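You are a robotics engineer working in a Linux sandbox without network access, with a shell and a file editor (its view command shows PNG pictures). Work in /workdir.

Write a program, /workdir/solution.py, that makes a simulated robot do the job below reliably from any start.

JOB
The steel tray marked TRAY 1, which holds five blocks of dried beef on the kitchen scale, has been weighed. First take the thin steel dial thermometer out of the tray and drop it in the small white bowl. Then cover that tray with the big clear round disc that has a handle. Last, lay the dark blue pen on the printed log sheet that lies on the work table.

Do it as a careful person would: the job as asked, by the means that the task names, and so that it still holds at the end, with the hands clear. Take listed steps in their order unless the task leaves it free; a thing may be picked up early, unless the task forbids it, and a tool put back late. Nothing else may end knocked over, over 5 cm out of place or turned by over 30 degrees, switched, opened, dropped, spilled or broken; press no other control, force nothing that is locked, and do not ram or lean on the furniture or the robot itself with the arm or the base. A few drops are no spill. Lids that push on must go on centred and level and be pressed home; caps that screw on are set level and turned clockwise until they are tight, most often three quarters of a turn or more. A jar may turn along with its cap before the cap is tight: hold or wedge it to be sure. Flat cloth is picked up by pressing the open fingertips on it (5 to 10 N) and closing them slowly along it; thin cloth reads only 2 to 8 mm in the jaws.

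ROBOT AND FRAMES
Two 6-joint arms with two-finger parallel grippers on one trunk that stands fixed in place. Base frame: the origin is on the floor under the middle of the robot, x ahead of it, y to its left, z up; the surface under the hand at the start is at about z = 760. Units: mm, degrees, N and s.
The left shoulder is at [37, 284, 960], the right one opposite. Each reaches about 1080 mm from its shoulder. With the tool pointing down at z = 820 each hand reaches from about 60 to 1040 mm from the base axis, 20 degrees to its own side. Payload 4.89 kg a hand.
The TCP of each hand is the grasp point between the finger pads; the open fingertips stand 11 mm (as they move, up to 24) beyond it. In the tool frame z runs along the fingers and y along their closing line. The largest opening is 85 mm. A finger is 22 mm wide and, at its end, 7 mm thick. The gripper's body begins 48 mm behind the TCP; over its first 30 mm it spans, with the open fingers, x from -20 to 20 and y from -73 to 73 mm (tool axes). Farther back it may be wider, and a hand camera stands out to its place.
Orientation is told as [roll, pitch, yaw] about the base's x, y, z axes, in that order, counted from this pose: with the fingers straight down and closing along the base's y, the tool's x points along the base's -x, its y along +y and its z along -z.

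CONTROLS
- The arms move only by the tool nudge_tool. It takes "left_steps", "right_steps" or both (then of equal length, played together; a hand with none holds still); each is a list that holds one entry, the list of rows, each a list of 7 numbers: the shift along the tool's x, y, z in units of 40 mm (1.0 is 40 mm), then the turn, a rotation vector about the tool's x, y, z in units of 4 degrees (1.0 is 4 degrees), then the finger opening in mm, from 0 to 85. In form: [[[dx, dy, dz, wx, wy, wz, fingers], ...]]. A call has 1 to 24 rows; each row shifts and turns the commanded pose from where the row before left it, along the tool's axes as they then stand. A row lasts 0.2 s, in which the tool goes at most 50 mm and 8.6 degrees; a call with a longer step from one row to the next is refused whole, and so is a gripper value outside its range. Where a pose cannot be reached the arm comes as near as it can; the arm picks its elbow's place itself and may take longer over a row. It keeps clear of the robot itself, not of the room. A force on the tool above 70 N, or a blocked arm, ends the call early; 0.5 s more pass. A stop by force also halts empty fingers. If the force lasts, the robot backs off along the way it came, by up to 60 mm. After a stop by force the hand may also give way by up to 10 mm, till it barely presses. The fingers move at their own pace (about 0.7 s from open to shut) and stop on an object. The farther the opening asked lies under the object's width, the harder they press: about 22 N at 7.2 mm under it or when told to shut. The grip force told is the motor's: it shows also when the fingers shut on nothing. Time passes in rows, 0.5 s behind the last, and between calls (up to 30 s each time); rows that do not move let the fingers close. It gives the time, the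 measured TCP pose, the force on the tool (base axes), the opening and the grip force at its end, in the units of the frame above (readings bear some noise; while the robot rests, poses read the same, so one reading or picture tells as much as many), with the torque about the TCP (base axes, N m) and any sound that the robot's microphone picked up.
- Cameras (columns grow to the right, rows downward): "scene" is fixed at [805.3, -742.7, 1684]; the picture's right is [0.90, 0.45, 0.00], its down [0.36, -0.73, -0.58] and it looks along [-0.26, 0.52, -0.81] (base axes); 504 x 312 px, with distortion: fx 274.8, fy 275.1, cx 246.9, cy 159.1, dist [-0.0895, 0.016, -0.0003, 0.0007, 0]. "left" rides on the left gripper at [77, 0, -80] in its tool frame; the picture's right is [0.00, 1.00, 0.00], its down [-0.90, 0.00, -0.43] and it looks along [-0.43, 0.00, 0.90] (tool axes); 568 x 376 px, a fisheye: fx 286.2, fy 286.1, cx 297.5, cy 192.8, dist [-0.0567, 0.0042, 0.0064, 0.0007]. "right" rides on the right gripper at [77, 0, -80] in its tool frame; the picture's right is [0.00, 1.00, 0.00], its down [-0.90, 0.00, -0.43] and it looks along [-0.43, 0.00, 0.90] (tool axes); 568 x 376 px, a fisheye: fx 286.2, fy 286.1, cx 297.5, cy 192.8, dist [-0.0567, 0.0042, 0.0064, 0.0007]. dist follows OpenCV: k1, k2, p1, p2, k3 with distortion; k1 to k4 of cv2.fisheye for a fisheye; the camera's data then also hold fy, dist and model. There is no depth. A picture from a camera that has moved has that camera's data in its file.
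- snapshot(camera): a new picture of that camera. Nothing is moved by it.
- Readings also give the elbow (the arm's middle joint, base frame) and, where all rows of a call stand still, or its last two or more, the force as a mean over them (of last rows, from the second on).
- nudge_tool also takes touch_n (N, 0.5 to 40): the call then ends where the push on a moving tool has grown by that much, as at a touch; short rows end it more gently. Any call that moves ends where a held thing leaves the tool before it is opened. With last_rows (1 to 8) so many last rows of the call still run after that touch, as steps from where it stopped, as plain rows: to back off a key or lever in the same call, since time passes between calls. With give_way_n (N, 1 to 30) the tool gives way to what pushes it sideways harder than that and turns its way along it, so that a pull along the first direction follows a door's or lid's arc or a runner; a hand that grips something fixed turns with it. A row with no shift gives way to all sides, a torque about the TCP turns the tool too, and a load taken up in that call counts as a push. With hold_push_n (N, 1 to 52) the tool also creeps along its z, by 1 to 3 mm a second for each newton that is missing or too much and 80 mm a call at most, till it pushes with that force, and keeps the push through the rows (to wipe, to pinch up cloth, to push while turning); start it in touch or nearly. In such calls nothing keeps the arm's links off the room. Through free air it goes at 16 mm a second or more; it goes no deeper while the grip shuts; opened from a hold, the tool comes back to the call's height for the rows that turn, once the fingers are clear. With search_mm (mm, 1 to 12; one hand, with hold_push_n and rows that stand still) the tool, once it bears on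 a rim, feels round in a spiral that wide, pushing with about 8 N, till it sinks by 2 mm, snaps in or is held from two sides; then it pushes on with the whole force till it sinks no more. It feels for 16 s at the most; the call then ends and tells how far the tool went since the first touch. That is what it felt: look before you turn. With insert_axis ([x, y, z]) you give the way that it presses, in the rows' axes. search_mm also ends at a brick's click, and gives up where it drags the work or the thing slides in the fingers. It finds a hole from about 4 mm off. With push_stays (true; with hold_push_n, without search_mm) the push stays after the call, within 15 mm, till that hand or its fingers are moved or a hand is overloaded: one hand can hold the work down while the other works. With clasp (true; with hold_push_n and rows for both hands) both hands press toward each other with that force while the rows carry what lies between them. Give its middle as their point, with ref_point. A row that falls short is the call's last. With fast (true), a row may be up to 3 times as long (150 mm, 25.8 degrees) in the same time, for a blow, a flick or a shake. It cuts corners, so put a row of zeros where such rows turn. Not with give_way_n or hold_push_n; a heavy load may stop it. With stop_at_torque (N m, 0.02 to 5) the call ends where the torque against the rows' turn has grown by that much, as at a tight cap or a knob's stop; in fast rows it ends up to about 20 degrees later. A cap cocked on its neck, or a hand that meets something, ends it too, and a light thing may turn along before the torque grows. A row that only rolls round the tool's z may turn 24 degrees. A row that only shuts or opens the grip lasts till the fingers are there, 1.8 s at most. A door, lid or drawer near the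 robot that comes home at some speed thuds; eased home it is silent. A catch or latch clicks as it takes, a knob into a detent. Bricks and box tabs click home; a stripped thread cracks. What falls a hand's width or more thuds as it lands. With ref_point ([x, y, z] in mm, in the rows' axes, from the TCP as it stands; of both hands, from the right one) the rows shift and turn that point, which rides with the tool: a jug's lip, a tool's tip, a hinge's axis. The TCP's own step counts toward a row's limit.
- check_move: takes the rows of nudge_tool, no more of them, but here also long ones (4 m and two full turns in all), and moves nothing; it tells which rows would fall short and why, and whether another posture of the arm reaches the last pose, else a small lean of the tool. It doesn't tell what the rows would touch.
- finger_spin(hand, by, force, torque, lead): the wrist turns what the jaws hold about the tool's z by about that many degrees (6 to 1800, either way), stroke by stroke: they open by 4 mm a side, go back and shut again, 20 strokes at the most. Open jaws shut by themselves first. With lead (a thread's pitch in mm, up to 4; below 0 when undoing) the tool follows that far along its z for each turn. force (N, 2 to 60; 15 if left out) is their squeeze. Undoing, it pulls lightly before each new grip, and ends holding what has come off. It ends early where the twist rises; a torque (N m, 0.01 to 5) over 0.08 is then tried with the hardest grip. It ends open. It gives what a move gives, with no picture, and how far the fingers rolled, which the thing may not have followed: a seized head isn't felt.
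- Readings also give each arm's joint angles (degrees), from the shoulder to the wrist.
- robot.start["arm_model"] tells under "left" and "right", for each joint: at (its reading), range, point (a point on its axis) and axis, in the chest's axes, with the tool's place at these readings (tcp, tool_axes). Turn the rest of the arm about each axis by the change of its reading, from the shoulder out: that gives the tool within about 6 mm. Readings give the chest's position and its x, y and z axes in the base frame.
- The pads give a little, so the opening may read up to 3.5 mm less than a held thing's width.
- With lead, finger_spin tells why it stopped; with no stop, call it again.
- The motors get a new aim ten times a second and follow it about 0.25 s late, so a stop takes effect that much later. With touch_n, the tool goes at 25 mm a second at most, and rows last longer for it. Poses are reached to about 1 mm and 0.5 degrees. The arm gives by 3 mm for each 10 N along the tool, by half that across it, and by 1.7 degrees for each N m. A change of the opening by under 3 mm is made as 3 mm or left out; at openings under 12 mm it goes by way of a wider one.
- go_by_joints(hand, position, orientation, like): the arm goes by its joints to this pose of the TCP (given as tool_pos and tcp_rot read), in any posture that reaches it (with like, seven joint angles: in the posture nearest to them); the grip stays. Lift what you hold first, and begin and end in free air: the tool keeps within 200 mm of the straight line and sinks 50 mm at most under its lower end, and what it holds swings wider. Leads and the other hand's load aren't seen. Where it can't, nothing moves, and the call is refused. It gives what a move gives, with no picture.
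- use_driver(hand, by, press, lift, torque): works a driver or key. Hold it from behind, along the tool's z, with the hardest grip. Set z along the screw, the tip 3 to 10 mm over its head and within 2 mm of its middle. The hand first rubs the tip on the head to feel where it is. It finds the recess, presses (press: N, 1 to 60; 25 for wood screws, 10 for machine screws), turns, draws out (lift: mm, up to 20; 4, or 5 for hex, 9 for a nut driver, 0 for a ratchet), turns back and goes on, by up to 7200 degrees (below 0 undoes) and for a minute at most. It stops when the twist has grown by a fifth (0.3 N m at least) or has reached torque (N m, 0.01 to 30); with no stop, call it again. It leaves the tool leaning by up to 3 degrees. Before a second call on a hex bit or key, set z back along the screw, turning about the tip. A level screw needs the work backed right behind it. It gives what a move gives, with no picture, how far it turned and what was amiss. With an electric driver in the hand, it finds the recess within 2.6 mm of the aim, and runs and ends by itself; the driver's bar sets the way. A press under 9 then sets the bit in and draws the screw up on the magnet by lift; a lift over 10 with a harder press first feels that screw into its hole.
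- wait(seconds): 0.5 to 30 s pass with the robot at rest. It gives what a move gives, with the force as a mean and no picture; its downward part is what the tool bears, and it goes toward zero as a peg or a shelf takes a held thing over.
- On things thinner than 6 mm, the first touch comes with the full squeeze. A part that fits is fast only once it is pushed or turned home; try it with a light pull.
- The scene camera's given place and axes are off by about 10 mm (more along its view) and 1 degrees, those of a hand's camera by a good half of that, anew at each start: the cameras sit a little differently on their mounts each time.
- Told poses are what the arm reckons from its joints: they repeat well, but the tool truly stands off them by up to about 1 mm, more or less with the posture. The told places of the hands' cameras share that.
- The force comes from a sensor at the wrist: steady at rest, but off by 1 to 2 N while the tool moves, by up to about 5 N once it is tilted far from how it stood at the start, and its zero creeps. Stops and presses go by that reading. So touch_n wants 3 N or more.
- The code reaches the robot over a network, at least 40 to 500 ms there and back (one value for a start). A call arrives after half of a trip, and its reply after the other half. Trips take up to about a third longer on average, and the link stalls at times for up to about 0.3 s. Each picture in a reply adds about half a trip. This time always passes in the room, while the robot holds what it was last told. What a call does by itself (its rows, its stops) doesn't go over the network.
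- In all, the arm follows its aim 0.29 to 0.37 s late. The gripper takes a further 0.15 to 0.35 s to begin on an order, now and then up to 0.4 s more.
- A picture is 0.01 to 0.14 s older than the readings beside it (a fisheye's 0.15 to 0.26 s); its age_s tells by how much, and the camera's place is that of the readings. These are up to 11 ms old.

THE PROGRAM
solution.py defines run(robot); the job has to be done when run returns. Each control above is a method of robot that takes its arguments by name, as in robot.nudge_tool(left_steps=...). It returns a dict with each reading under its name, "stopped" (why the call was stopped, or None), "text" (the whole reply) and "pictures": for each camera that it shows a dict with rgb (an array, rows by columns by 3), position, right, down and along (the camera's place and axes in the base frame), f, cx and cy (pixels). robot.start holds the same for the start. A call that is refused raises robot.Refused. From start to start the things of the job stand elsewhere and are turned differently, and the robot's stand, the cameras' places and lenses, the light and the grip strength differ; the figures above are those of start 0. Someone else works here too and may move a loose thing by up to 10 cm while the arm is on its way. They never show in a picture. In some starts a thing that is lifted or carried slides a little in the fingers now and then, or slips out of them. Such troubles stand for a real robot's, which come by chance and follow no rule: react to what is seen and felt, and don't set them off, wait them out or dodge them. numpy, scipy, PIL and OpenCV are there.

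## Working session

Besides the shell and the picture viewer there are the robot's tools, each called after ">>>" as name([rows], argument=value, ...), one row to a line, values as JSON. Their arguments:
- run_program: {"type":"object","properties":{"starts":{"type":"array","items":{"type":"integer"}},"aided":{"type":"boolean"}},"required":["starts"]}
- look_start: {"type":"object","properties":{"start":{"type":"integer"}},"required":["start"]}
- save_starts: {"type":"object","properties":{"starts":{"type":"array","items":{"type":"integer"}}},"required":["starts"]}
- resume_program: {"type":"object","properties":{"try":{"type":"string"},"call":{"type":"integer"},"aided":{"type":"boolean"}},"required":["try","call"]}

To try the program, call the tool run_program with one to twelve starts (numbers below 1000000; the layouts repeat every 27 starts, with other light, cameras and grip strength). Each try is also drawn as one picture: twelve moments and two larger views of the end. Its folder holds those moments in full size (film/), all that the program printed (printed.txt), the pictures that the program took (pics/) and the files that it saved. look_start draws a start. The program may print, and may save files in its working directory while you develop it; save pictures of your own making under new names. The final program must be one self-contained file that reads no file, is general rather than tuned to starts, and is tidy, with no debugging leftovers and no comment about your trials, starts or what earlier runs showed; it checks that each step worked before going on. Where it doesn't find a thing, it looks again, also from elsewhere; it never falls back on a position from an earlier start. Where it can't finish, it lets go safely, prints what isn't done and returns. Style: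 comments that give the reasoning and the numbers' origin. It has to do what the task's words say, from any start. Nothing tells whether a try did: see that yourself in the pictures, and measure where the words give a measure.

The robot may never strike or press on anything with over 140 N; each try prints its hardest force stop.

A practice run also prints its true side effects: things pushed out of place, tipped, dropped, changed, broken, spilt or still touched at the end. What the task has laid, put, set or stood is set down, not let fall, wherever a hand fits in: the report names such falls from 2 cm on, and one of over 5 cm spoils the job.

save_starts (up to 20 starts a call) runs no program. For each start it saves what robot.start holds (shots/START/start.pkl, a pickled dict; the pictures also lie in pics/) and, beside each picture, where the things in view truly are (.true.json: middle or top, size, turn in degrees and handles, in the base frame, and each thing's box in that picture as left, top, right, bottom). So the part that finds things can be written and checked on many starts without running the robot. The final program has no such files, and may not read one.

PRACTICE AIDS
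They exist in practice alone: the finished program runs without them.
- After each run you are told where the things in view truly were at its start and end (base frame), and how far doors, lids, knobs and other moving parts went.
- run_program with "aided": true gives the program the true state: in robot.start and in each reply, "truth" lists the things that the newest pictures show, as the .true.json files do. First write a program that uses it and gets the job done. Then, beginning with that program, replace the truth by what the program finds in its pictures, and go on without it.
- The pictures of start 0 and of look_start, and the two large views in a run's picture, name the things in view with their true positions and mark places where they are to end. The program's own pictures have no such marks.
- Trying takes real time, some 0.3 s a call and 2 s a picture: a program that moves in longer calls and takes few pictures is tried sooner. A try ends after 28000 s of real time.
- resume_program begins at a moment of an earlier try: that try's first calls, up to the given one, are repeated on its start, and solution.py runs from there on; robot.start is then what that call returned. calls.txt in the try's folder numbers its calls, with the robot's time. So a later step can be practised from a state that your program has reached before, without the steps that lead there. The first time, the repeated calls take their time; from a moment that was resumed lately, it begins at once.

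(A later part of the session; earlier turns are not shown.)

>>> run_program(starts=[0], aided=true)

```text
start 0: the program ran to its end; ended at 34 s after 29 calls; force stops 0; side effects: none; picture: runs/003_start0/film.png
truly, at the start (base frame, mm): dial thermometer middle [845.0, -128.0, 819.0], turned 4.0 degrees; small bowl middle [847.0, -371.0, 794.0], turned -44.0 degrees; clear baffle disc middle [379.0, -317.0, 778.0], turned 5.0 degrees; steel tray middle [847.0, 83.0, 806.0], turned -96.0 degrees; ballpoint pen middle [579.0, 35.0, 765.0], turned -119.0 degrees; batch log sheet middle [759.0, 341.0, 760.0], its own corners [[644.0, 475.0, 760.0], [657.0, 197.0, 760.0], [873.0, 206.0, 760.0], [860.0, 485.0, 760.0]], 100% lying open; scale on key middle [738.0, 143.0, 785.0], slid to -0.0 (shut 0.0, open 2.0); tare key middle [729.0, 56.0, 785.0], slid to -0.0 (shut 0.0, open 2.0); dark beef block middle [854.0, 172.0, 807.0], turned -96.0 degrees; kitchen scale middle [800.0, 91.0, 778.0], turned -96.0 degrees; beef and onion block middle [844.0, 71.0, 807.0], turned -96.0 degrees; dark beef block middle [865.0, 265.0, 807.0], turned -96.0 degrees; baking paper liner middle [847.0, 83.0, 799.0], its own corners [[783.0, 339.0, 799.0], [731.0, -154.0, 799.0], [911.0, -173.0, 799.0], [963.0, 321.0, 799.0]], 100% lying open; door latch middle [935.0, 93.0, 1213.0], turned to 0.0 degrees (shut 0.0, open 90.0); beef and onion block middle [832.0, -31.0, 807.0], turned -96.0 degrees; paper clip middle [751.0, 459.0, 761.0], turned -86.0 degrees
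truly, at the end (base frame, mm): dial thermometer middle [845.0, -128.0, 819.0], turned 4.0 degrees; small bowl middle [847.0, -371.0, 794.0], turned -44.0 degrees; clear baffle disc middle [424.0, -383.0, 778.0], turned 6.0 degrees; steel tray middle [847.0, 83.0, 806.0], turned -96.0 degrees; ballpoint pen middle [579.0, 35.0, 765.0], turned -119.0 degrees; batch log sheet middle [759.0, 341.0, 760.0], its own corners [[644.0, 475.0, 760.0], [657.0, 197.0, 760.0], [873.0, 206.0, 760.0], [860.0, 485.0, 760.0]], 100% lying open; scale on key middle [738.0, 143.0, 785.0], slid to -0.0 (shut 0.0, open 2.0); tare key middle [729.0, 56.0, 785.0], slid to -0.0 (shut 0.0, open 2.0); beef and onion block middle [844.0, 71.0, 807.0], turned -96.0 degrees; kitchen scale middle [800.0, 91.0, 778.0], turned -96.0 degrees; dark beef block middle [854.0, 172.0, 807.0], turned -96.0 degrees; baking paper liner middle [847.0, 83.0, 799.0], its own corners [[783.0, 339.0, 799.0], [731.0, -154.0, 799.0], [911.0, -173.0, 799.0], [963.0, 321.0, 799.0]], 100% lying open; beef and onion block middle [832.0, -31.0, 807.0], turned -96.0 degrees; dark beef block middle [865.0, 265.0, 807.0], turned -96.0 degrees; door latch middle [935.0, 93.0, 1213.0], turned to 0.0 degrees (shut 0.0, open 90.0); mixing bowl middle [630.0, -610.0, 810.0], turned -90.0 degrees
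truly, parts that move: scale on key slides from 0 (shut) to 2 (open) mm: -0 at the start, -0 to -0 on the way, -0 at the end; tare key slides from 0 (shut) to 2 (open) mm: -0 at the start, -0 to -0 on the way, -0 at the end; door latch turns from 0 (shut) to 90 (open) degrees: 0 at the start, 0 to 0 on the way, 0 at the end; flashlight tail button slides from 0 (shut) to 2 (open) mm: -0 at the start, -0 to -0 on the way, -0 at the end
.0], 'size': [312.0, 312.0, 35.0], 'yaw': 6.0, 'tilt': 0, 'foot_top_z': [760.0, 795.0], 'handles': [[424.0, -383.0, 790.0]]}, {'name': 'steel tray', 'centre': [847.0, 83.0, 806.0], 'size': [520.0, 204.0, 21.0], 'yaw': -96.0, 'tilt': 0, 'foot_top_z': [796.0, 817.0]}, {'name': 'ballpoint pen', 'centre': [579.0, 35.0, 765.0], 'size': [157.0, 10.0, 10.0], 'yaw': -119.0, 'tilt': 0, 'foot_top_z': [760.0, 770.0]}, {'name': 'batch log sheet', 'centre': [759.0, 341.0, 760.0], 'corners': [[873.0, 206.0, 760.0], [860.0, 485.0, 760.0], [644.0, 475.0, 760.0], [657.0, 197.0, 760.0]], 'top_z': 760.0, 'own_corners': [[644.0, 475.0, 760.0], [657.0, 197.0, 760.0], [873.0, 206.0, 760.0], [860.0, 485.0, 760.0]], 'lies_open': 1.0}, {'name': 'scale on key', 'centre': [738.0, 143.0, 785.0], 'handles': [[738.0, 143.0, 786.0]], 'moves': 'slides', 'axis': [0.11, -0.01, -0.99], 'now': -0.0, 'shut_open': [0.0, 2.0]}, {'name': 'tare key', 'centre': [729.0, 56.0, 785.0], 'handles': [[729.0, 56.0, 786.0]], 'moves': 'slides', 'axis': [0.11, -0.01, -0.99], 'now': -0.0, 'shut_open': [0.0, 2.0]}, {'name': 'beef and onion block', 'centre': [844.0, 71.0, 807.0], 'size': [96.0, 174.0, 15.0], 'yaw': -96.0, 'tilt': 0, 'foot_top_z': [799.0, 814.0]}, {'name': 'kitchen scale', 'centre': [800.0, 91.0, 778.0], 'size': [153.0, 212.0, 36.0], 'yaw': -96.0, 'tilt': 0, 'foot_top_z': [760.0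, 796.0]}, {'name': 'dark beef block', 'centre': [854.0, 172.0, 807.0], 'size': [97.0, 175.0, 15.0], 'yaw': -96.0, 'tilt': 0, 'foot_top_z': [799.0, 814.0]}, {'name': 'baking paper liner', 'centre': [847.0, 83.0, 799.0], 'corners': [[963.0, 321.0, 799.0], [783.0, 339.0, 799.0], [731.0, -154.0, 799.0], [911.0, -173.0, 799.0]], 'top_z': 799.0, 'own_corners': [[783.0, 339.0, 799.0], [731.0, -154.0, 799.0], [911.0, -173.0, 799.0], [963.0, 321.0, 799.0]], 'lies_open': 1.0}, {'name': 'beef and onion block', 'centre': [832.0, -31.0, 807.0], 'size': [95.0, 172.0, 15.0], 'yaw': -96.0, 'tilt': 0, 'foot_top_z': [799.0, 814.0]}, {'name': 'dark beef block', 'centre': [865.0, 265.0, 807.0], 'size': [90.0, 176.0, 15.0], 'yaw': -96.0, 'tilt': 0, 'foot_top_z': [799.0, 814.0]}, {'name': 'door latch', 'centre': [935.0, 93.0, 1213.0], 'handles': [[925.0, 95.0, 1180.0]], 'moves': 'turns', 'axis': [1.0, 0.0, 0.0], 'pivot': [965.0, 95.0, 1235.0], 'now': 0.0, 'shut_open': [0.0, 90.0]}, {'name': 'mixing bowl', 'centre': [630.0, -610.0, 810.0], 'size': [210.0, 207.0, 100.0], 'yaw': -90.0, 'tilt': 0, 'foot_top_z': [760.0, 860.0]}], 'pictures': {}}
```

```bash
cd /workdir; ls runs/003_start0 runs/003_start0/pics; cut -c1-700 runs/003_start0/printed.txt; cut -c1-200 runs/003_start0/calls.txt
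```

```text
runs/003_start0:
calls.txt
film
film.png
log.pkl
pics
printed.txt
solution.py

runs/003_start0/pics:
000_left.json
000_left.png
000_right.json
000_right.png
000_scene.json
000_scene.png
002_right.json
002_right.png
004_right.json
004_right.png
007_right.json
007_right.png
008_scene.json
008_scene.png
010_right.json
010_right.png
013_right.json
013_right.png
015_right.json
015_right.png
017_right.json
017_right.png
020_right.json
020_right.png
022_right.json
022_right.png
025_right.json
025_right.png
028_right.json
028_right.png
031_left.json
031_left.png
033_left.json
033_left.png
<class 'list'> ['dial thermometer', 'small bowl', 'clear baffle disc', 'steel tray', 'ballpoint pen', 'batch log sheet', 'scale on key', 'tare key', 'dark beef block', 'kitchen scale', 'beef and onion block', 'baking paper liner', 'door latch', 'paper clip']
right t 2.1 to [ 760. -200. 1000.] err [-0.3  0.2  0. ] [-0.1 -0.2  0. ] F [-0.1, -0.4, 0.3] w 85.1 0.1 pics []
time: 2.1
left_tool_pos: [603.4, 192.6, 1047.5]
left_tcp_rot: [0.1, 0.4, 0.0]
left_contact_force: [-0.6, 0.9, 0.9]
left_torque: [-0.12, -0.09, 0.0]
left_grip_width: 85.1
left_grip_force: 0.0
left_joint angles: [9.6, 12.6, 0.0, 89.8, 102.0, 90.0, 9.6]
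left_elbow: [150.0, 398.1, 1375.0]
right_tool_pos: [759.7, -199.8, 1000.0]
right_tcp_rot: [-0.1, 0.2, 0.0]
right_contact_force: [-0.1, -0.4, 0.3]
right_torque: [0.06, -0.04, 0.03]
right_grip_width: 85.1
right_grip_force: 0.1
right_joint angles: [7.0, 33.8, 0.0, 66.6, 100.2, 90.1, 6.9]
right_elbow: [294.0, -384.0, 1313.0]
right joints allow a turn about the tool's z of: [160.0, -180.0]
chest position: [-0.1, 0.2, 959.8]
chest axes: [[1.0, 0.0001, 0.0], [-0.0001, 1.0, -0.0001], [0.0, 0.0001, 1.0]]
dict_keys(['stopped', 'text', 'time', 'left_tool_pos', 'left_tcp_rot', 'left_contact_force', 'left_torque', 'left_grip_width', 'left_grip_force', 'left_joint angles', 'left_elbow', 'right_tool_pos', 'right_tcp_rot', 'right_contact_force', 'right_torque', 'right_grip_width', 'right_grip_force', 'right_joint angles', 'right_elbow', "right joints allow a turn about the tool's z of", 'chest position', 'chest axes', 'truth', 'pictures'])
taken
dict_keys(['stopped', 'text', 'taken', 'truth', 'pictures'])
right t 4.0 to [ 845. -178.  900.] err [ 0.4 -0.4  0.5] [0.1 0.  0. ] F [0.2, -0.3, 0.1] w 85.1 0.0 pics []
right t 7.5 to [ 845. -178.  880.] err [ 0.5 -0.3 -0.3] [-0.   0.1 -0.1] F [0.0, -0.1, 0.6] w 85.1 0.0 pics []
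right t 9.5 to [ 845. -183.  870.] err [ 0.  -0.5  0.6] [-0.2 -0.3  0.2] F [0.1, -0.2, 0.5] w 85.1 0.0 pics []
right t 13.0 to [ 825. -183.  870.] err [-0.5  1.   0.3] [ 0.2 -0.2 -0.2] F [0.8, -0.5, 0.6] w 85.1 0.1 pics []
right t 15.1 to [ 700. -250.  950.] err [ 0.5 -0.3 -0.3] [-0.  -0.2  0.4] F [0.9, -1.3, 0.9] w 85.1 0.1 pics []
right t 17.6 to [ 439. -317. 1000.] err [-0.9  1.1 -1.4] [0.3 0.8 0. ] F [0.1, 0.3, -0.3] w 85.1 0.1 pics []
right t 19.4 to [ 379. -317.  850.] err [-1.2 -0.2  0.6] [-0.1 -0.3  0. ] F [0.1, -0.3, 0.0] w 85.1 0.0 pics []
right t 22.9 to [ 379. -317.  850.] err [ 0.  -0.7 -0.1] [ 0.1  0.2 -0.3] F [0.2, -0.3, 0.6] w 85.1 0.0 pics []
right t 25.1 to [ 479. -217.  830.] err [-0.1  0.9 -1.3] [-0.  -0.4 -0.1] F [0.3, -0.7, 0.5] w 85.1 0.0 pics []
right t 27.5 to [ 600. -350. 1000.] err [-0.3 -0.4  1.1] [0.3 0.2 0.2] F [-0.2, -0.1, -0.4] w 85.1 0.1 pics []
right t 29.4 to [ 599.7 -350.4 1001.1] err [-0.1  0.1  0. ] [-0.1 -0.   0.1] F [-0.2, -0.3, -0.1] w 0.0 17.9 pics []
time: 29.4
left_tool_pos: [603.3, 192.5, 1047.4]
left_tcp_rot: [0.1, 0.5, 0.0]
left_contact_force: [-0.2, -0.3, 0.6]
left_mean force: [-0.11, -0.16, 0.59]
left_torque: [0.04, -0.03, 0.0]
left_grip_width: 85.1
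left_grip_force: 0.0
left_joint angles: [9.6, 12.6, 0.0, 89.8, 102.0, 90.0, 9.6]
left_elbow: [149.9, 398.1, 1374.9]
right_tool_pos: [599.6, -350.3, 1001.1]
right_tcp_rot: [0.2, -0.2, 0.3]
right_contact_force: [-0.2, -0.3, -0.1]
right_mean force: [-0.15, -0.24, -0.32]
right_torque: [0.04, -0.02, -0.01]
right_grip_width: 0.0
right_grip_force: 17.9
right_joint angles: [-7.0, 8.1, 0.0, 102.6, 110.8, 89.7, -7.3]
right_elbow: [119.9, -419.9, 1381.1]
right joints allow a turn about the tool's z of: [180.0, -160.0]
chest position: [-0.1, 0.1, 959.8]
chest axes: [[1.0, 0.0, 0.0], [0.0, 1.0, 0.0], [0.0, 0.0, 1.0]]
left t 31.2 to [ 720.  120. 1000.] err [ 0.4 -0.6 -0.6] [ 0.1 -0.1 -0. ] F [-0.3, 1.0, -0.2] w 85.1 0.0 pics []
left t 33.4 to [ 700.  120. 1000.] err [-0.8  0.9  0.8] [-0.   0.   0.3] F [0.3, -0.1, -0.6] w 85.1 0.0 pics []
{'stopped': None, 'text': 'every row is in reach', 'every row is in reach': '', 'truth': [{'name': 'dial thermometer', 'centre': [845.0, -128.0, 819.0], 'size': [30.0, 30.0, 122.0], 'yaw': 4.0, 'tilt': 90, 'foot_top_z': [804.0, 833.0]}, {'name': 'small bowl', 'centre': [847.0, -371.0, 794.0], 'size': [150.0, 148.0, 68.0], 'yaw': -44.0, 'tilt': 0, 'foot_top_z': [760.0, 828.0]}, {'name': 'clear baffle disc', 'centre': [424.0, -383.0, 778.0], 'size': [312.0, 312.0, 35.0], 'yaw': 6.0, 'tilt': 0, 'foot_top_z': [760.0, 795.0], 'handles': [[424.0, -383.0, 790.0]]}, {'name': 'steel tray', 'centre': [847.0, 83.0, 806.0], 'size': [520.0, 204.0, 21.0], 'yaw': -96.0, 'tilt': 0, 'foot_top_z': [796.0, 817
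1 2.1 s nudge_tool
2 2.3 s snapshot
3 4.0 s nudge_tool
4 4.2 s snapshot
5 7.5 s nudge_tool
6 7.6 s snapshot
7 7.9 s snapshot
8 9.5 s nudge_tool
9 9.7 s snapshot
10 13.0 s nudge_tool
11 13.2 s snapshot
12 15.1 s nudge_tool
13 15.3 s snapshot
14 17.6 s nudge_tool
15 17.7 s snapshot
16 19.4 s nudge_tool
17 19.6 s snapshot
18 22.9 s nudge_tool
19 23.0 s snapshot
20 25.1 s nudge_tool
21 25.3 s snapshot
22 27.5 s nudge_tool
23 29.4 s nudge_tool
24 29.5 s snapshot
25 31.2 s nudge_tool
26 31.3 s snapshot
27 33.4 s nudge_tool
28 33.6 s snapshot
29 33.8 s check_move
```

```bash
cd /workdir; cat > dev/mont.py <<'E'
import sys,cv2,numpy as np
# mont.py out scale cols files...
out,sc,cols=sys.argv[1],float(sys.argv[2]),int(sys.argv[3])
ims=[]
for f in sys.argv[4:]:
    im=cv2.imread(f); im=cv2.resize(im,(int(568*sc),int(376*sc)),interpolation=cv2.INTER_CUBIC)
    cv2.putText(im,'/'.join(f.split('/')[-3:]).replace('/pics',''),(5,18),0,0.55,(0,255,255),1); ims.append(im)
while len(ims)%cols: ims.append(np.zeros_like(ims[0]))
cv2.imwrite(out,np.vstack([np.hstack(ims[i:i+cols]) for i in range(0,len(ims),cols)]))
E
P=runs/003_start0/pics; python3 dev/mont.py view/a.png 1.6 2 $P/004_right.png $P/007_right.png $P/010_right.png $P/013_right.png;  python3 dev/mont.py view/b.png 1.2 3 $P/002_right.png $P/015_right.png $P/017_right.png $P/020_right.png $P/022_right.png $P/025_right.png $P/028_right.png $P/031_left.png $P/033_left.png
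```

```text
(no output)
```

View /workdir/view/a.png

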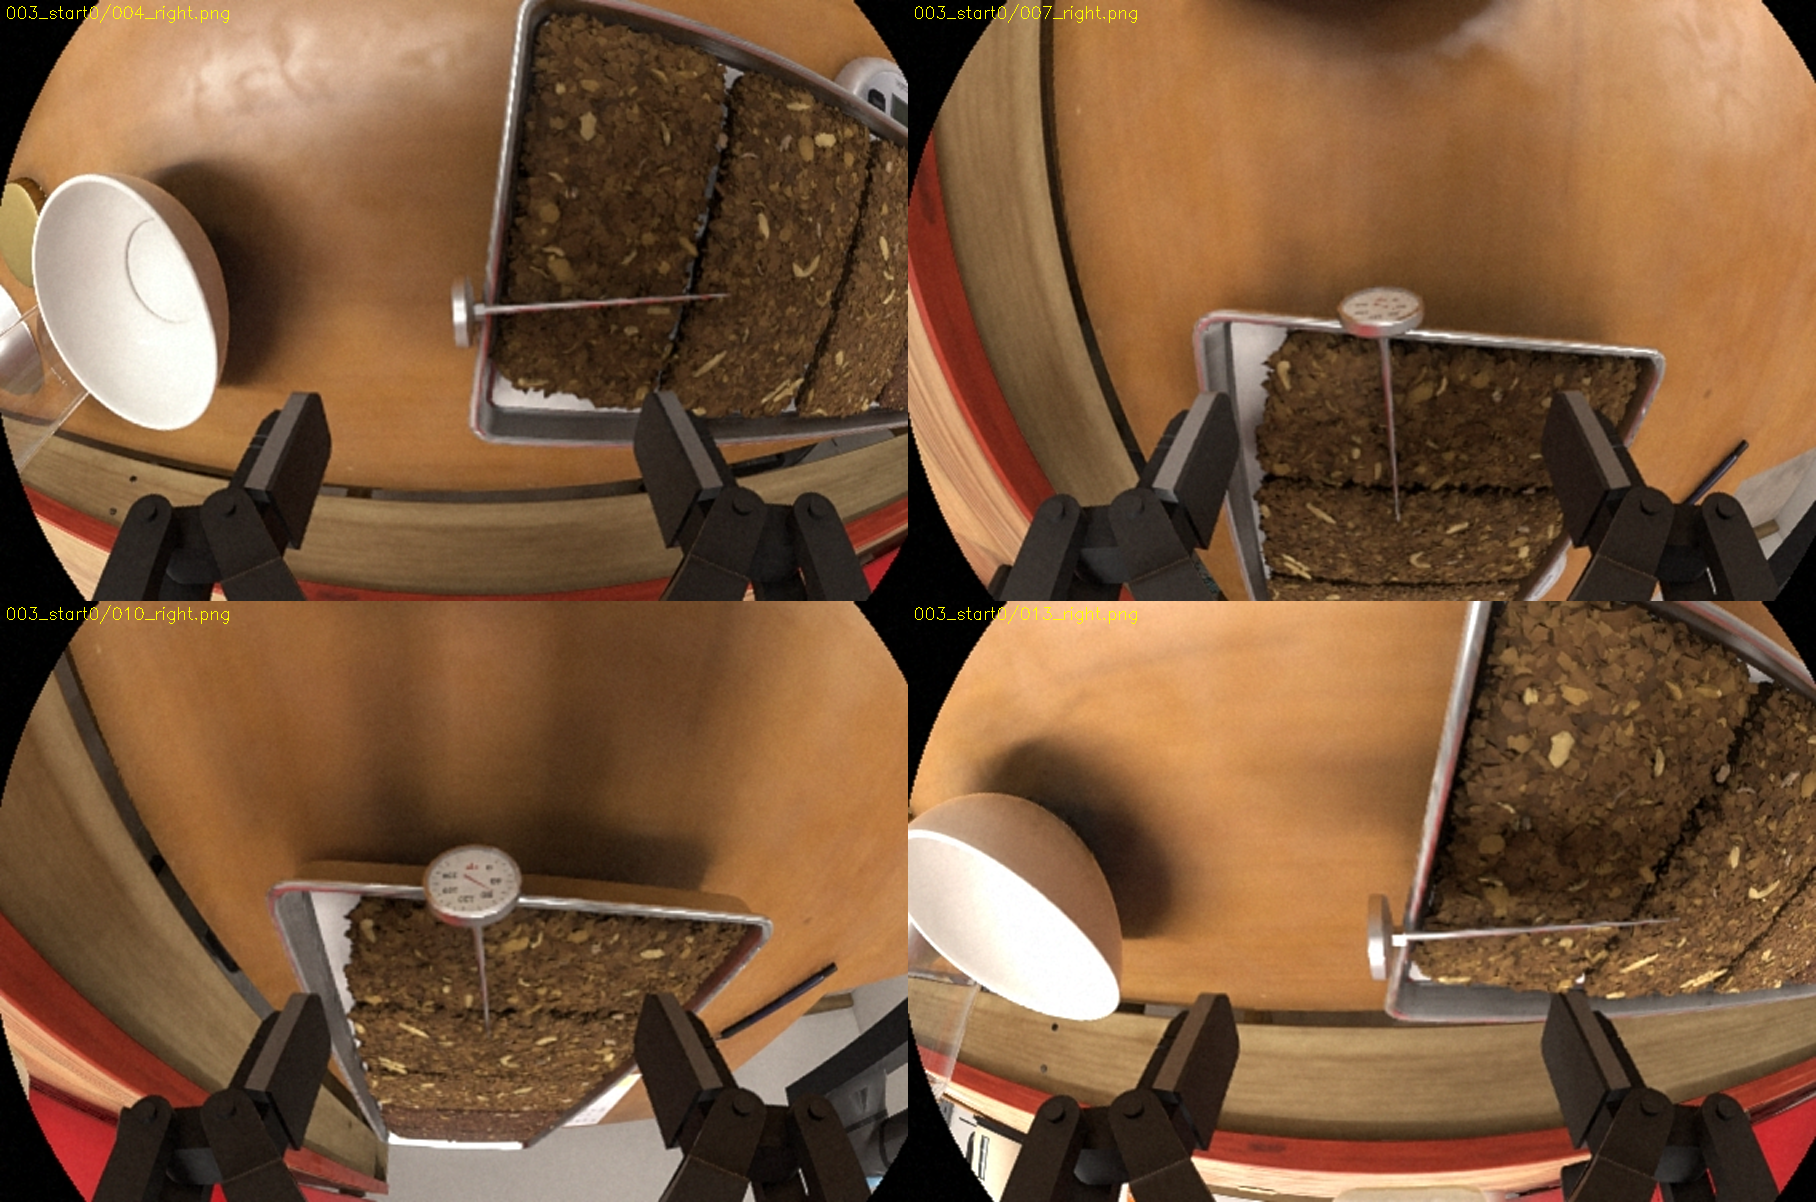

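View /workdir/view/b.png

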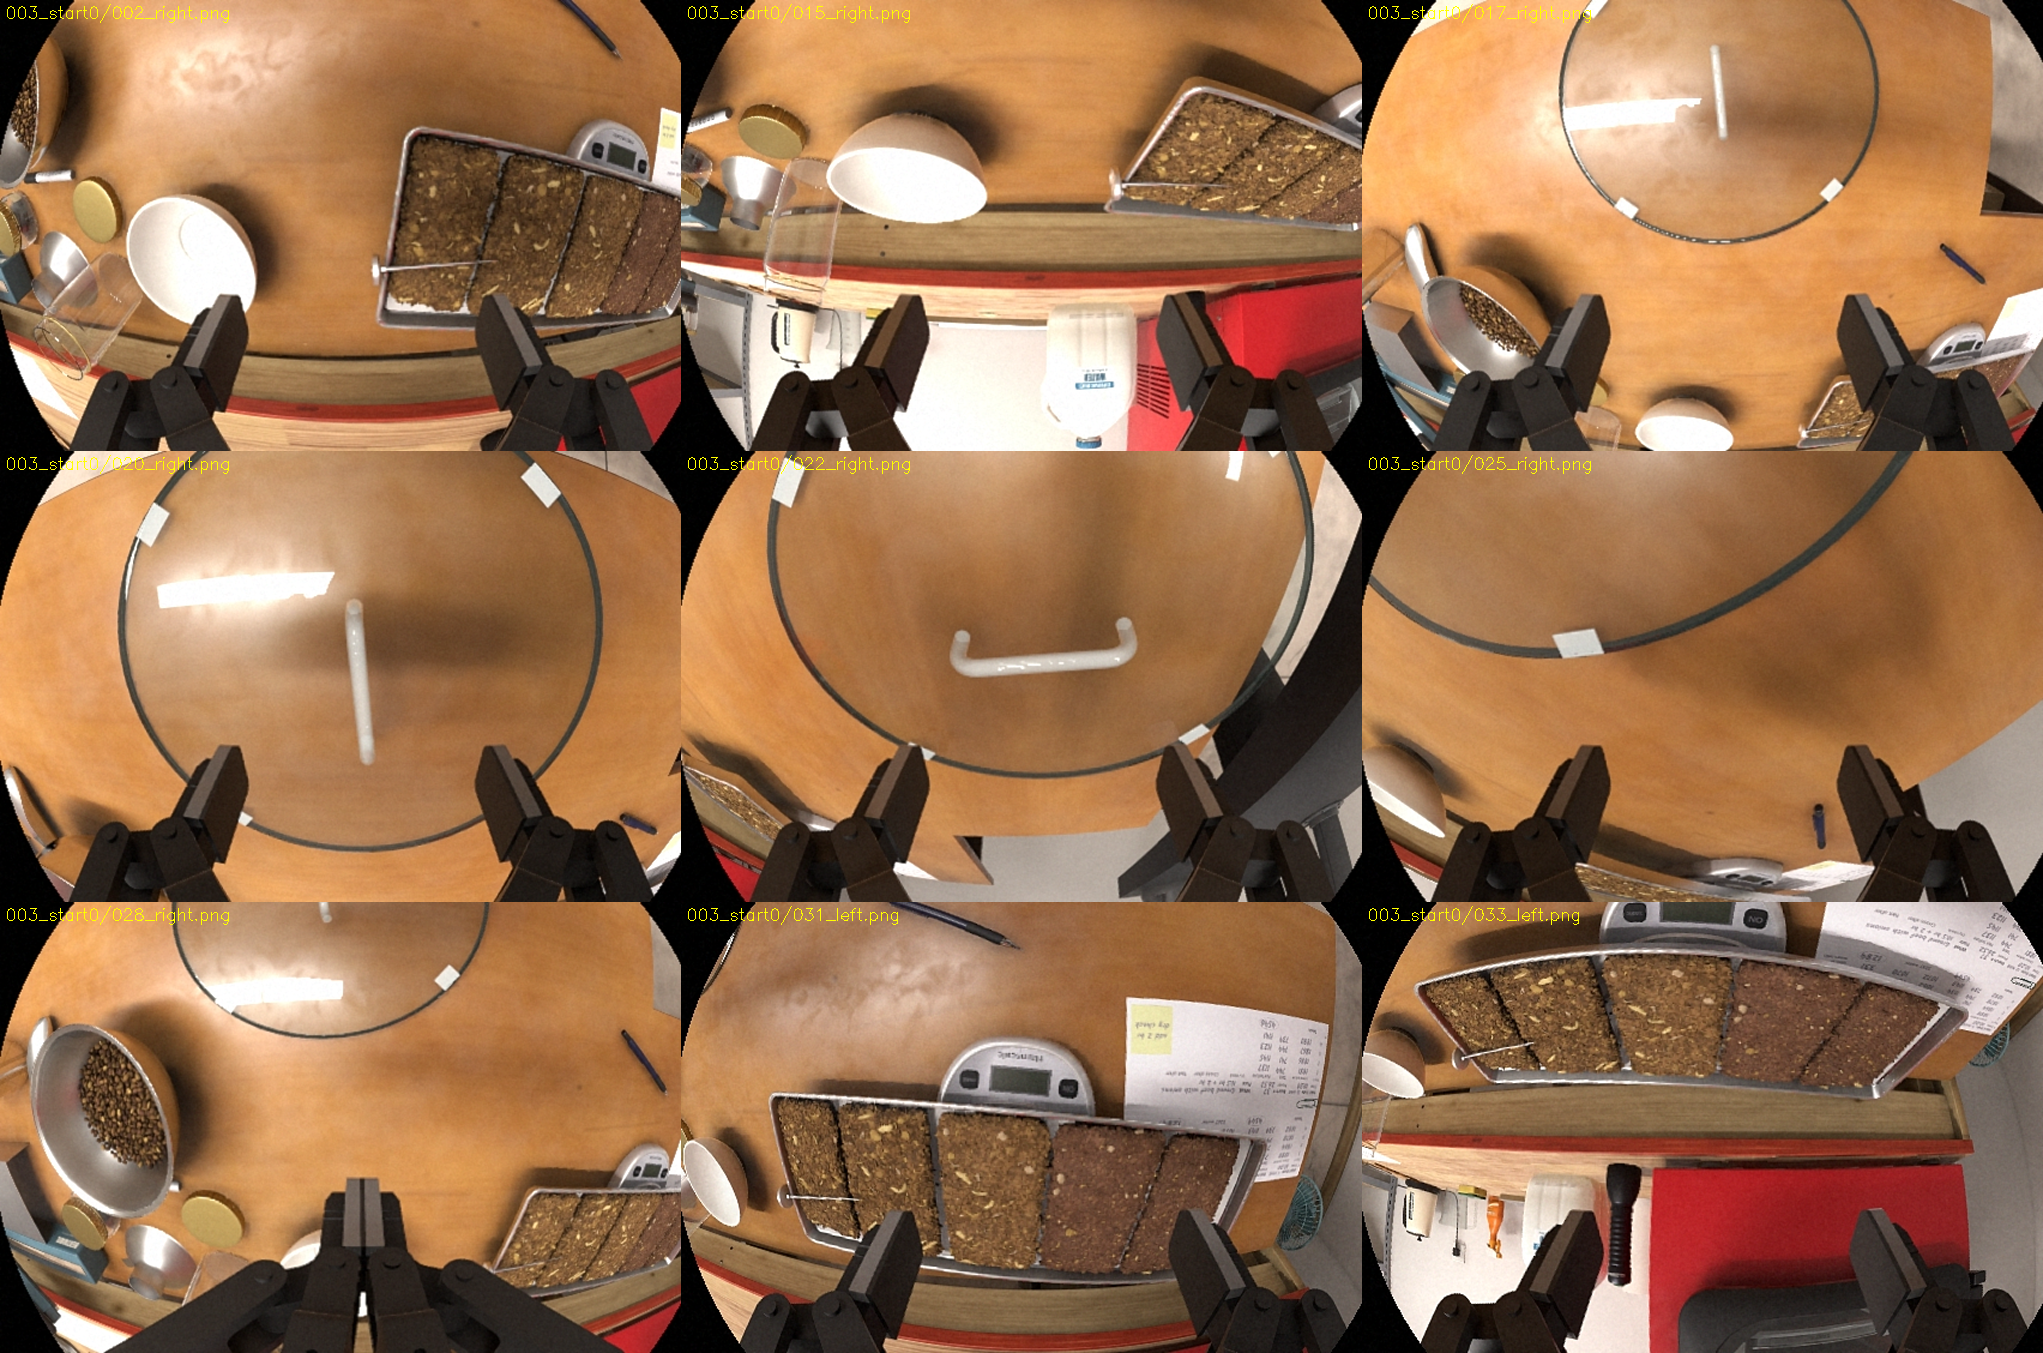

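```bash
cd /workdir; cat > dev/cam.py <<'E'
import numpy as np, cv2, pickle
from scipy.spatial.transform import Rotation as Rot
DOWN=np.diag([-1.,1,-1])
class View:
    def __init__(s,pic):
        s.rgb=np.asarray(pic['rgb']); s.o=np.array(pic['position'],float)
        s.R=np.array([pic['right'],pic['down'],pic['along']],float).T
        s.f=np.array([pic['f'],pic.get('fy',pic['f'])]); s.c=np.array([pic['cx'],pic['cy']]); s.k=pic['dist']; s.fish=pic['model']=='fisheye'
    def project(s,P):
        q=(np.asarray(P,float)-s.o)@s.R
        if s.fish:
            r=np.hypot(q[...,0],q[...,1])+1e-9; t=np.arctan2(r,q[...,2]); k=s.k; t2=t*t
            d=t*(1+t2*(k[0]+t2*(k[1]+t2*(k[2]+t2*k[3]))))
            return q[...,:2]*(d/r)[...,None]*s.f+s.c
        x=q[...,:2]/q[...,2:]; r2=(x**2).sum(-1,keepdims=True); k=s.k
        return x*(1+r2*(k[0]+r2*(k[1]+r2*k[4])))*s.f+s.c
    def ray(s,uv):
        x=(np.asarray(uv,float)-s.c)/s.f; d=np.linalg.norm(x,axis=-1,keepdims=True)+1e-9; k=s.k; t=d.copy()
        if s.fish:
            for _ in range(12): t2=t*t; t=d/(1+t2*(k[0]+t2*(k[1]+t2*(k[2]+t2*k[3]))))
            return np.concatenate([x/d*np.sin(t),np.cos(t)],-1)@s.R.T
        for _ in range(20): t2=t*t; t=d/(1+t2*(k[0]+t2*(k[1]+t2*k[4])))
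        v=np.concatenate([x/d*t,np.ones_like(t)],-1); return (v/np.linalg.norm(v,axis=-1,keepdims=True))@s.R.T
    def hit(s,uv,z):
        d=s.ray(uv); return s.o+d*((z-s.o[2])/d[...,2:])
    def top(s,x0,x1,y0,y1,z,res):
        X,Y=np.meshgrid(np.arange(x0,x1,res),np.arange(y0,y1,res),indexing='ij')
        uv=s.project(np.stack([X,Y,np.full_like(X,z,dtype=float)],-1)).astype(np.float32)
        return cv2.remap(s.rgb,uv[...,0],uv[...,1],cv2.INTER_CUBIC)
def save(f,rgb): cv2.imwrite(f,np.ascontiguousarray(rgb[...,::-1]))
def tool(st,h): return np.array(st[h+'_tool_pos']),Rot.from_euler('xyz',st[h+'_tcp_rot'],degrees=True).as_matrix()@DOWN
E
python3 - <<'E'
import sys; sys.path.insert(0,'dev')
from cam import *
L=pickle.load(open('runs/003_start0/log.pkl','rb'))
for e in L:
    s=''
    if e['cam']!='scene':
        p,R=tool(e['st'],e['cam']); v=View(e['pic']); s=((v.o-p)@R).round(2), (R.T@v.R).round(4)[:,2]
    print(e['tag'],e['cam'],e['st']['time'],e['truth']['clear baffle disc']['centre'],e['pic']['age_s'],s)
print(L[0]['pic'].keys())
V={e['tag']+e['cam'][0]:View(e['pic']) for e in L}
a=V['overr'].top(600,1150,-650,200,760,1.); b=V['backr'].top(600,1150,-650,200,760,1.)
c=V['overr'].top(600,1150,-650,200,900,1.); d=V['backr'].top(600,1150,-650,200,900,1.)
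im=np.vstack([np.hstack([a,b]),np.hstack([c,d])])
save('view/a.png',im)
E
```

```text
over right 2.1 [379.0, -317.0, 778.0] 0.225 (array([ 77.78,   0.56, -79.93]), array([-4.308e-01,  9.000e-04,  9.024e-01]))
th0 right 4.0 [379.0, -317.0, 778.0] 0.201 (array([ 77.9 ,   0.84, -79.7 ]), array([-0.4303,  0.    ,  0.9027]))
th90 right 7.5 [379.0, -317.0, 778.0] 0.2 (array([ 76.26,   0.97, -80.43]), array([-4.296e-01,  3.000e-04,  9.031e-01]))
th90 scene 7.5 [379.0, -317.0, 778.0] 0.03 
th90l right 9.5 [379.0, -317.0, 778.0] 0.208 (array([ 76.15,   0.64, -79.72]), array([-0.4317,  0.0017,  0.902 ]))
th0l right 13.0 [379.0, -317.0, 778.0] 0.223 (array([ 77.68,   0.46, -80.07]), array([-4.295e-01, -9.000e-04,  9.031e-01]))
back right 15.1 [379.0, -317.0, 778.0] 0.221 (array([ 77.07,   0.91, -80.63]), array([-0.4285, -0.0012,  0.9035]))
disc right 17.6 [379.0, -317.0, 778.0] 0.226 (array([ 77.18,   0.52, -80.78]), array([-0.4239, -0.0029,  0.9057]))
disc1 right 19.4 [379.0, -317.0, 778.0] 0.213 (array([ 77.72,  -0.24, -80.09]), array([-4.287e-01,  1.000e-04,  9.035e-01]))
disc2 right 22.9 [379.0, -317.0, 778.0] 0.222 (array([ 76.33,   0.36, -79.55]), array([-0.4297,  0.002 ,  0.9029]))
disc3 right 25.1 [424.0, -383.0, 778.0] 0.223 (array([ 76.89,   0.75, -79.82]), array([-4.305e-01,  6.000e-04,  9.026e-01]))
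shut right 29.4 [424.0, -383.0, 778.0] 0.202 (array([ 77.62,   0.39, -79.77]), array([-4.286e-01,  2.000e-04,  9.035e-01]))
tray left 31.2 [424.0, -383.0, 778.0] 0.226 (array([ 77.44,  -0.46, -79.57]), array([-4.303e-01, -8.000e-04,  9.027e-01]))
dryer left 33.4 [424.0, -383.0, 778.0] 0.221 (array([ 7.715e+01, -4.000e-02, -7.955e+01]), array([-0.4303, -0.0017,  0.9027]))
dict_keys(['position', 'right', 'down', 'along', 'f', 'cx', 'cy', 'fy', 'dist', 'model', 'age_s', 'rgb'])
```

View /workdir/view/a.png

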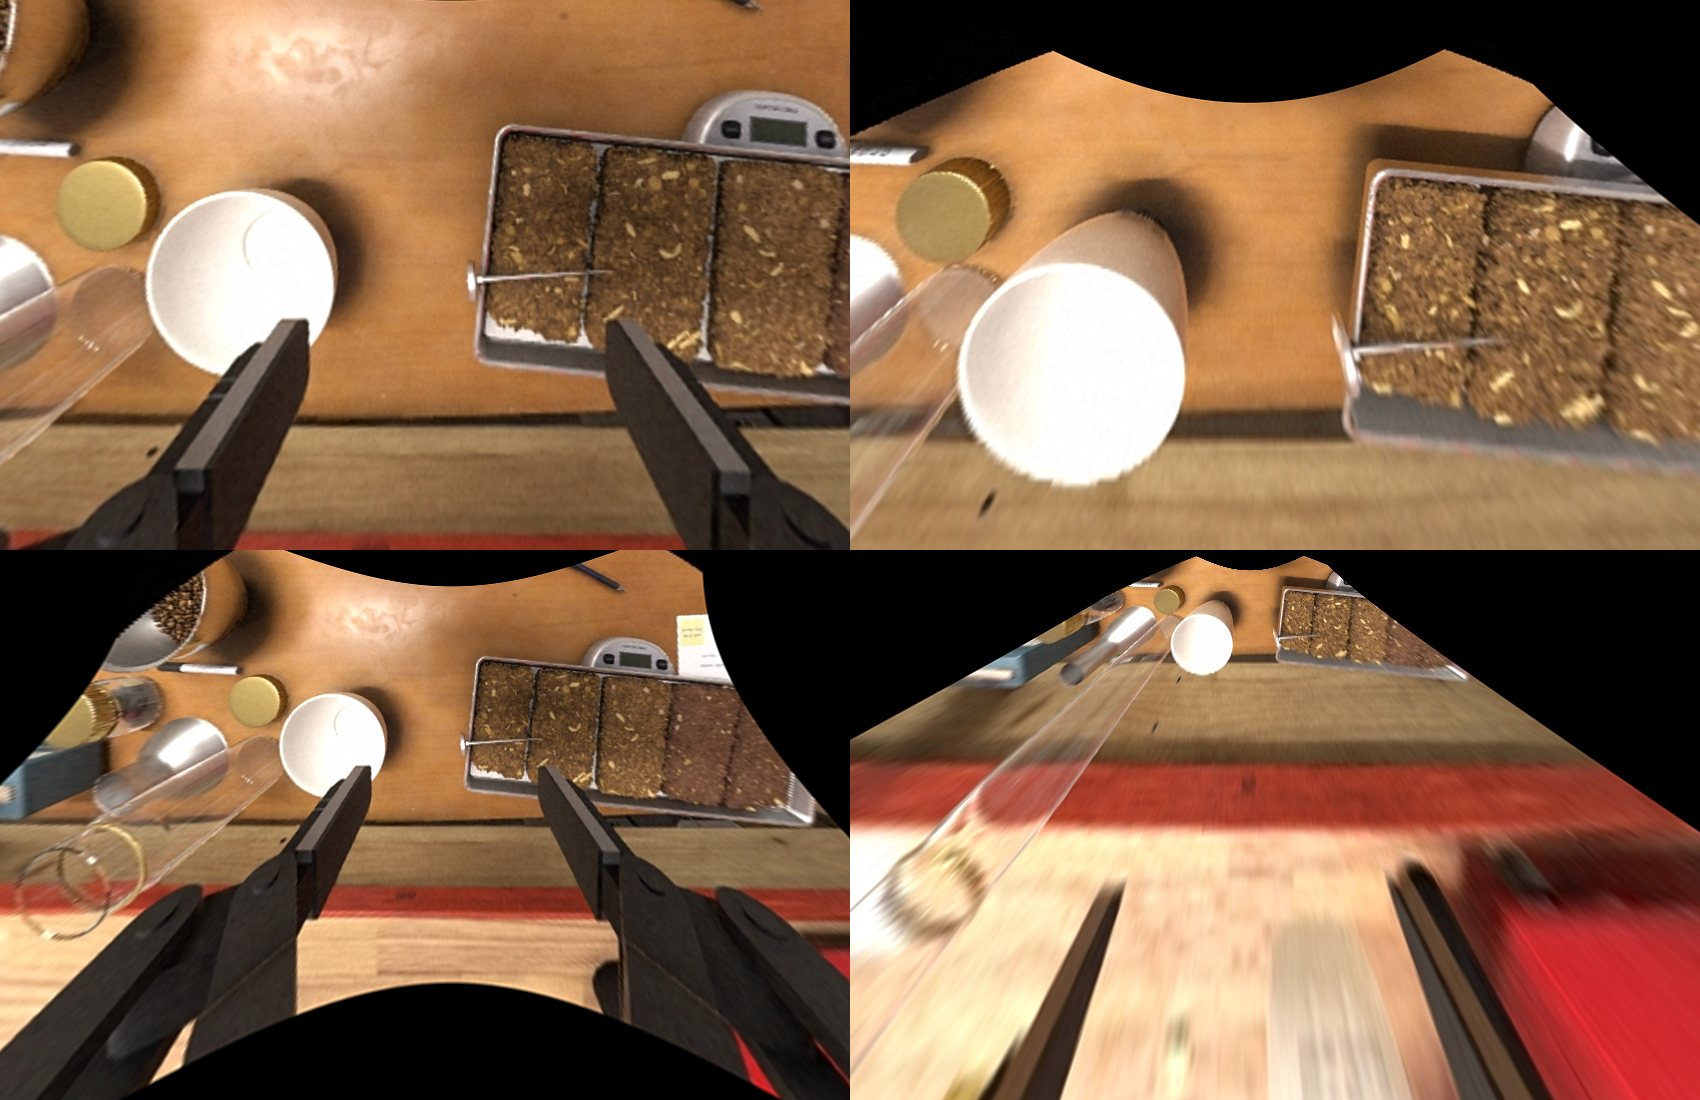

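```bash
cd /workdir; python3 - <<'E'
import sys; sys.path.insert(0,'dev')
from cam import *
L=pickle.load(open('runs/003_start0/log.pkl','rb'))
ims=[]
for tag in ['disc2','shut']:
    e=[e for e in L if e['tag']==tag][0]; v=View(e['pic']); p,R=tool(e['st'],'right'); w=e['st']['right_grip_width']
    ext=11+np.sqrt(57.5**2-(37-(85.4-w)/2)**2)-44
    S=5
    im=cv2.resize(v.rgb[210:376,120:480],None,fx=S,fy=S,interpolation=cv2.INTER_CUBIC)
    im=(255*(im/255.)**0.7).astype(np.uint8)
    for sg in(-1,1):
        for a,b in [((11,0,0),(11,7,0)),((11,0,0),(-11,0,0)),((-11,0,0),(-11,0,-37.5)),((11,0,0),(11,0,-37.5)),((11,7,0),(11,7,-37.5))]:
            P=np.linspace(a,b,12); P[:,1]=sg*(P[:,1]+w/2); P[:,2]+=ext
            for u in (v.project(p+P@R.T)-[120,210]+.5)*S-.5: cv2.circle(im,tuple(int(x) for x in u),1,(0,255,0),-1)
    ims.append(im)
save('view/a.png',np.vstack(ims))
E
```

```text
(no output)
```

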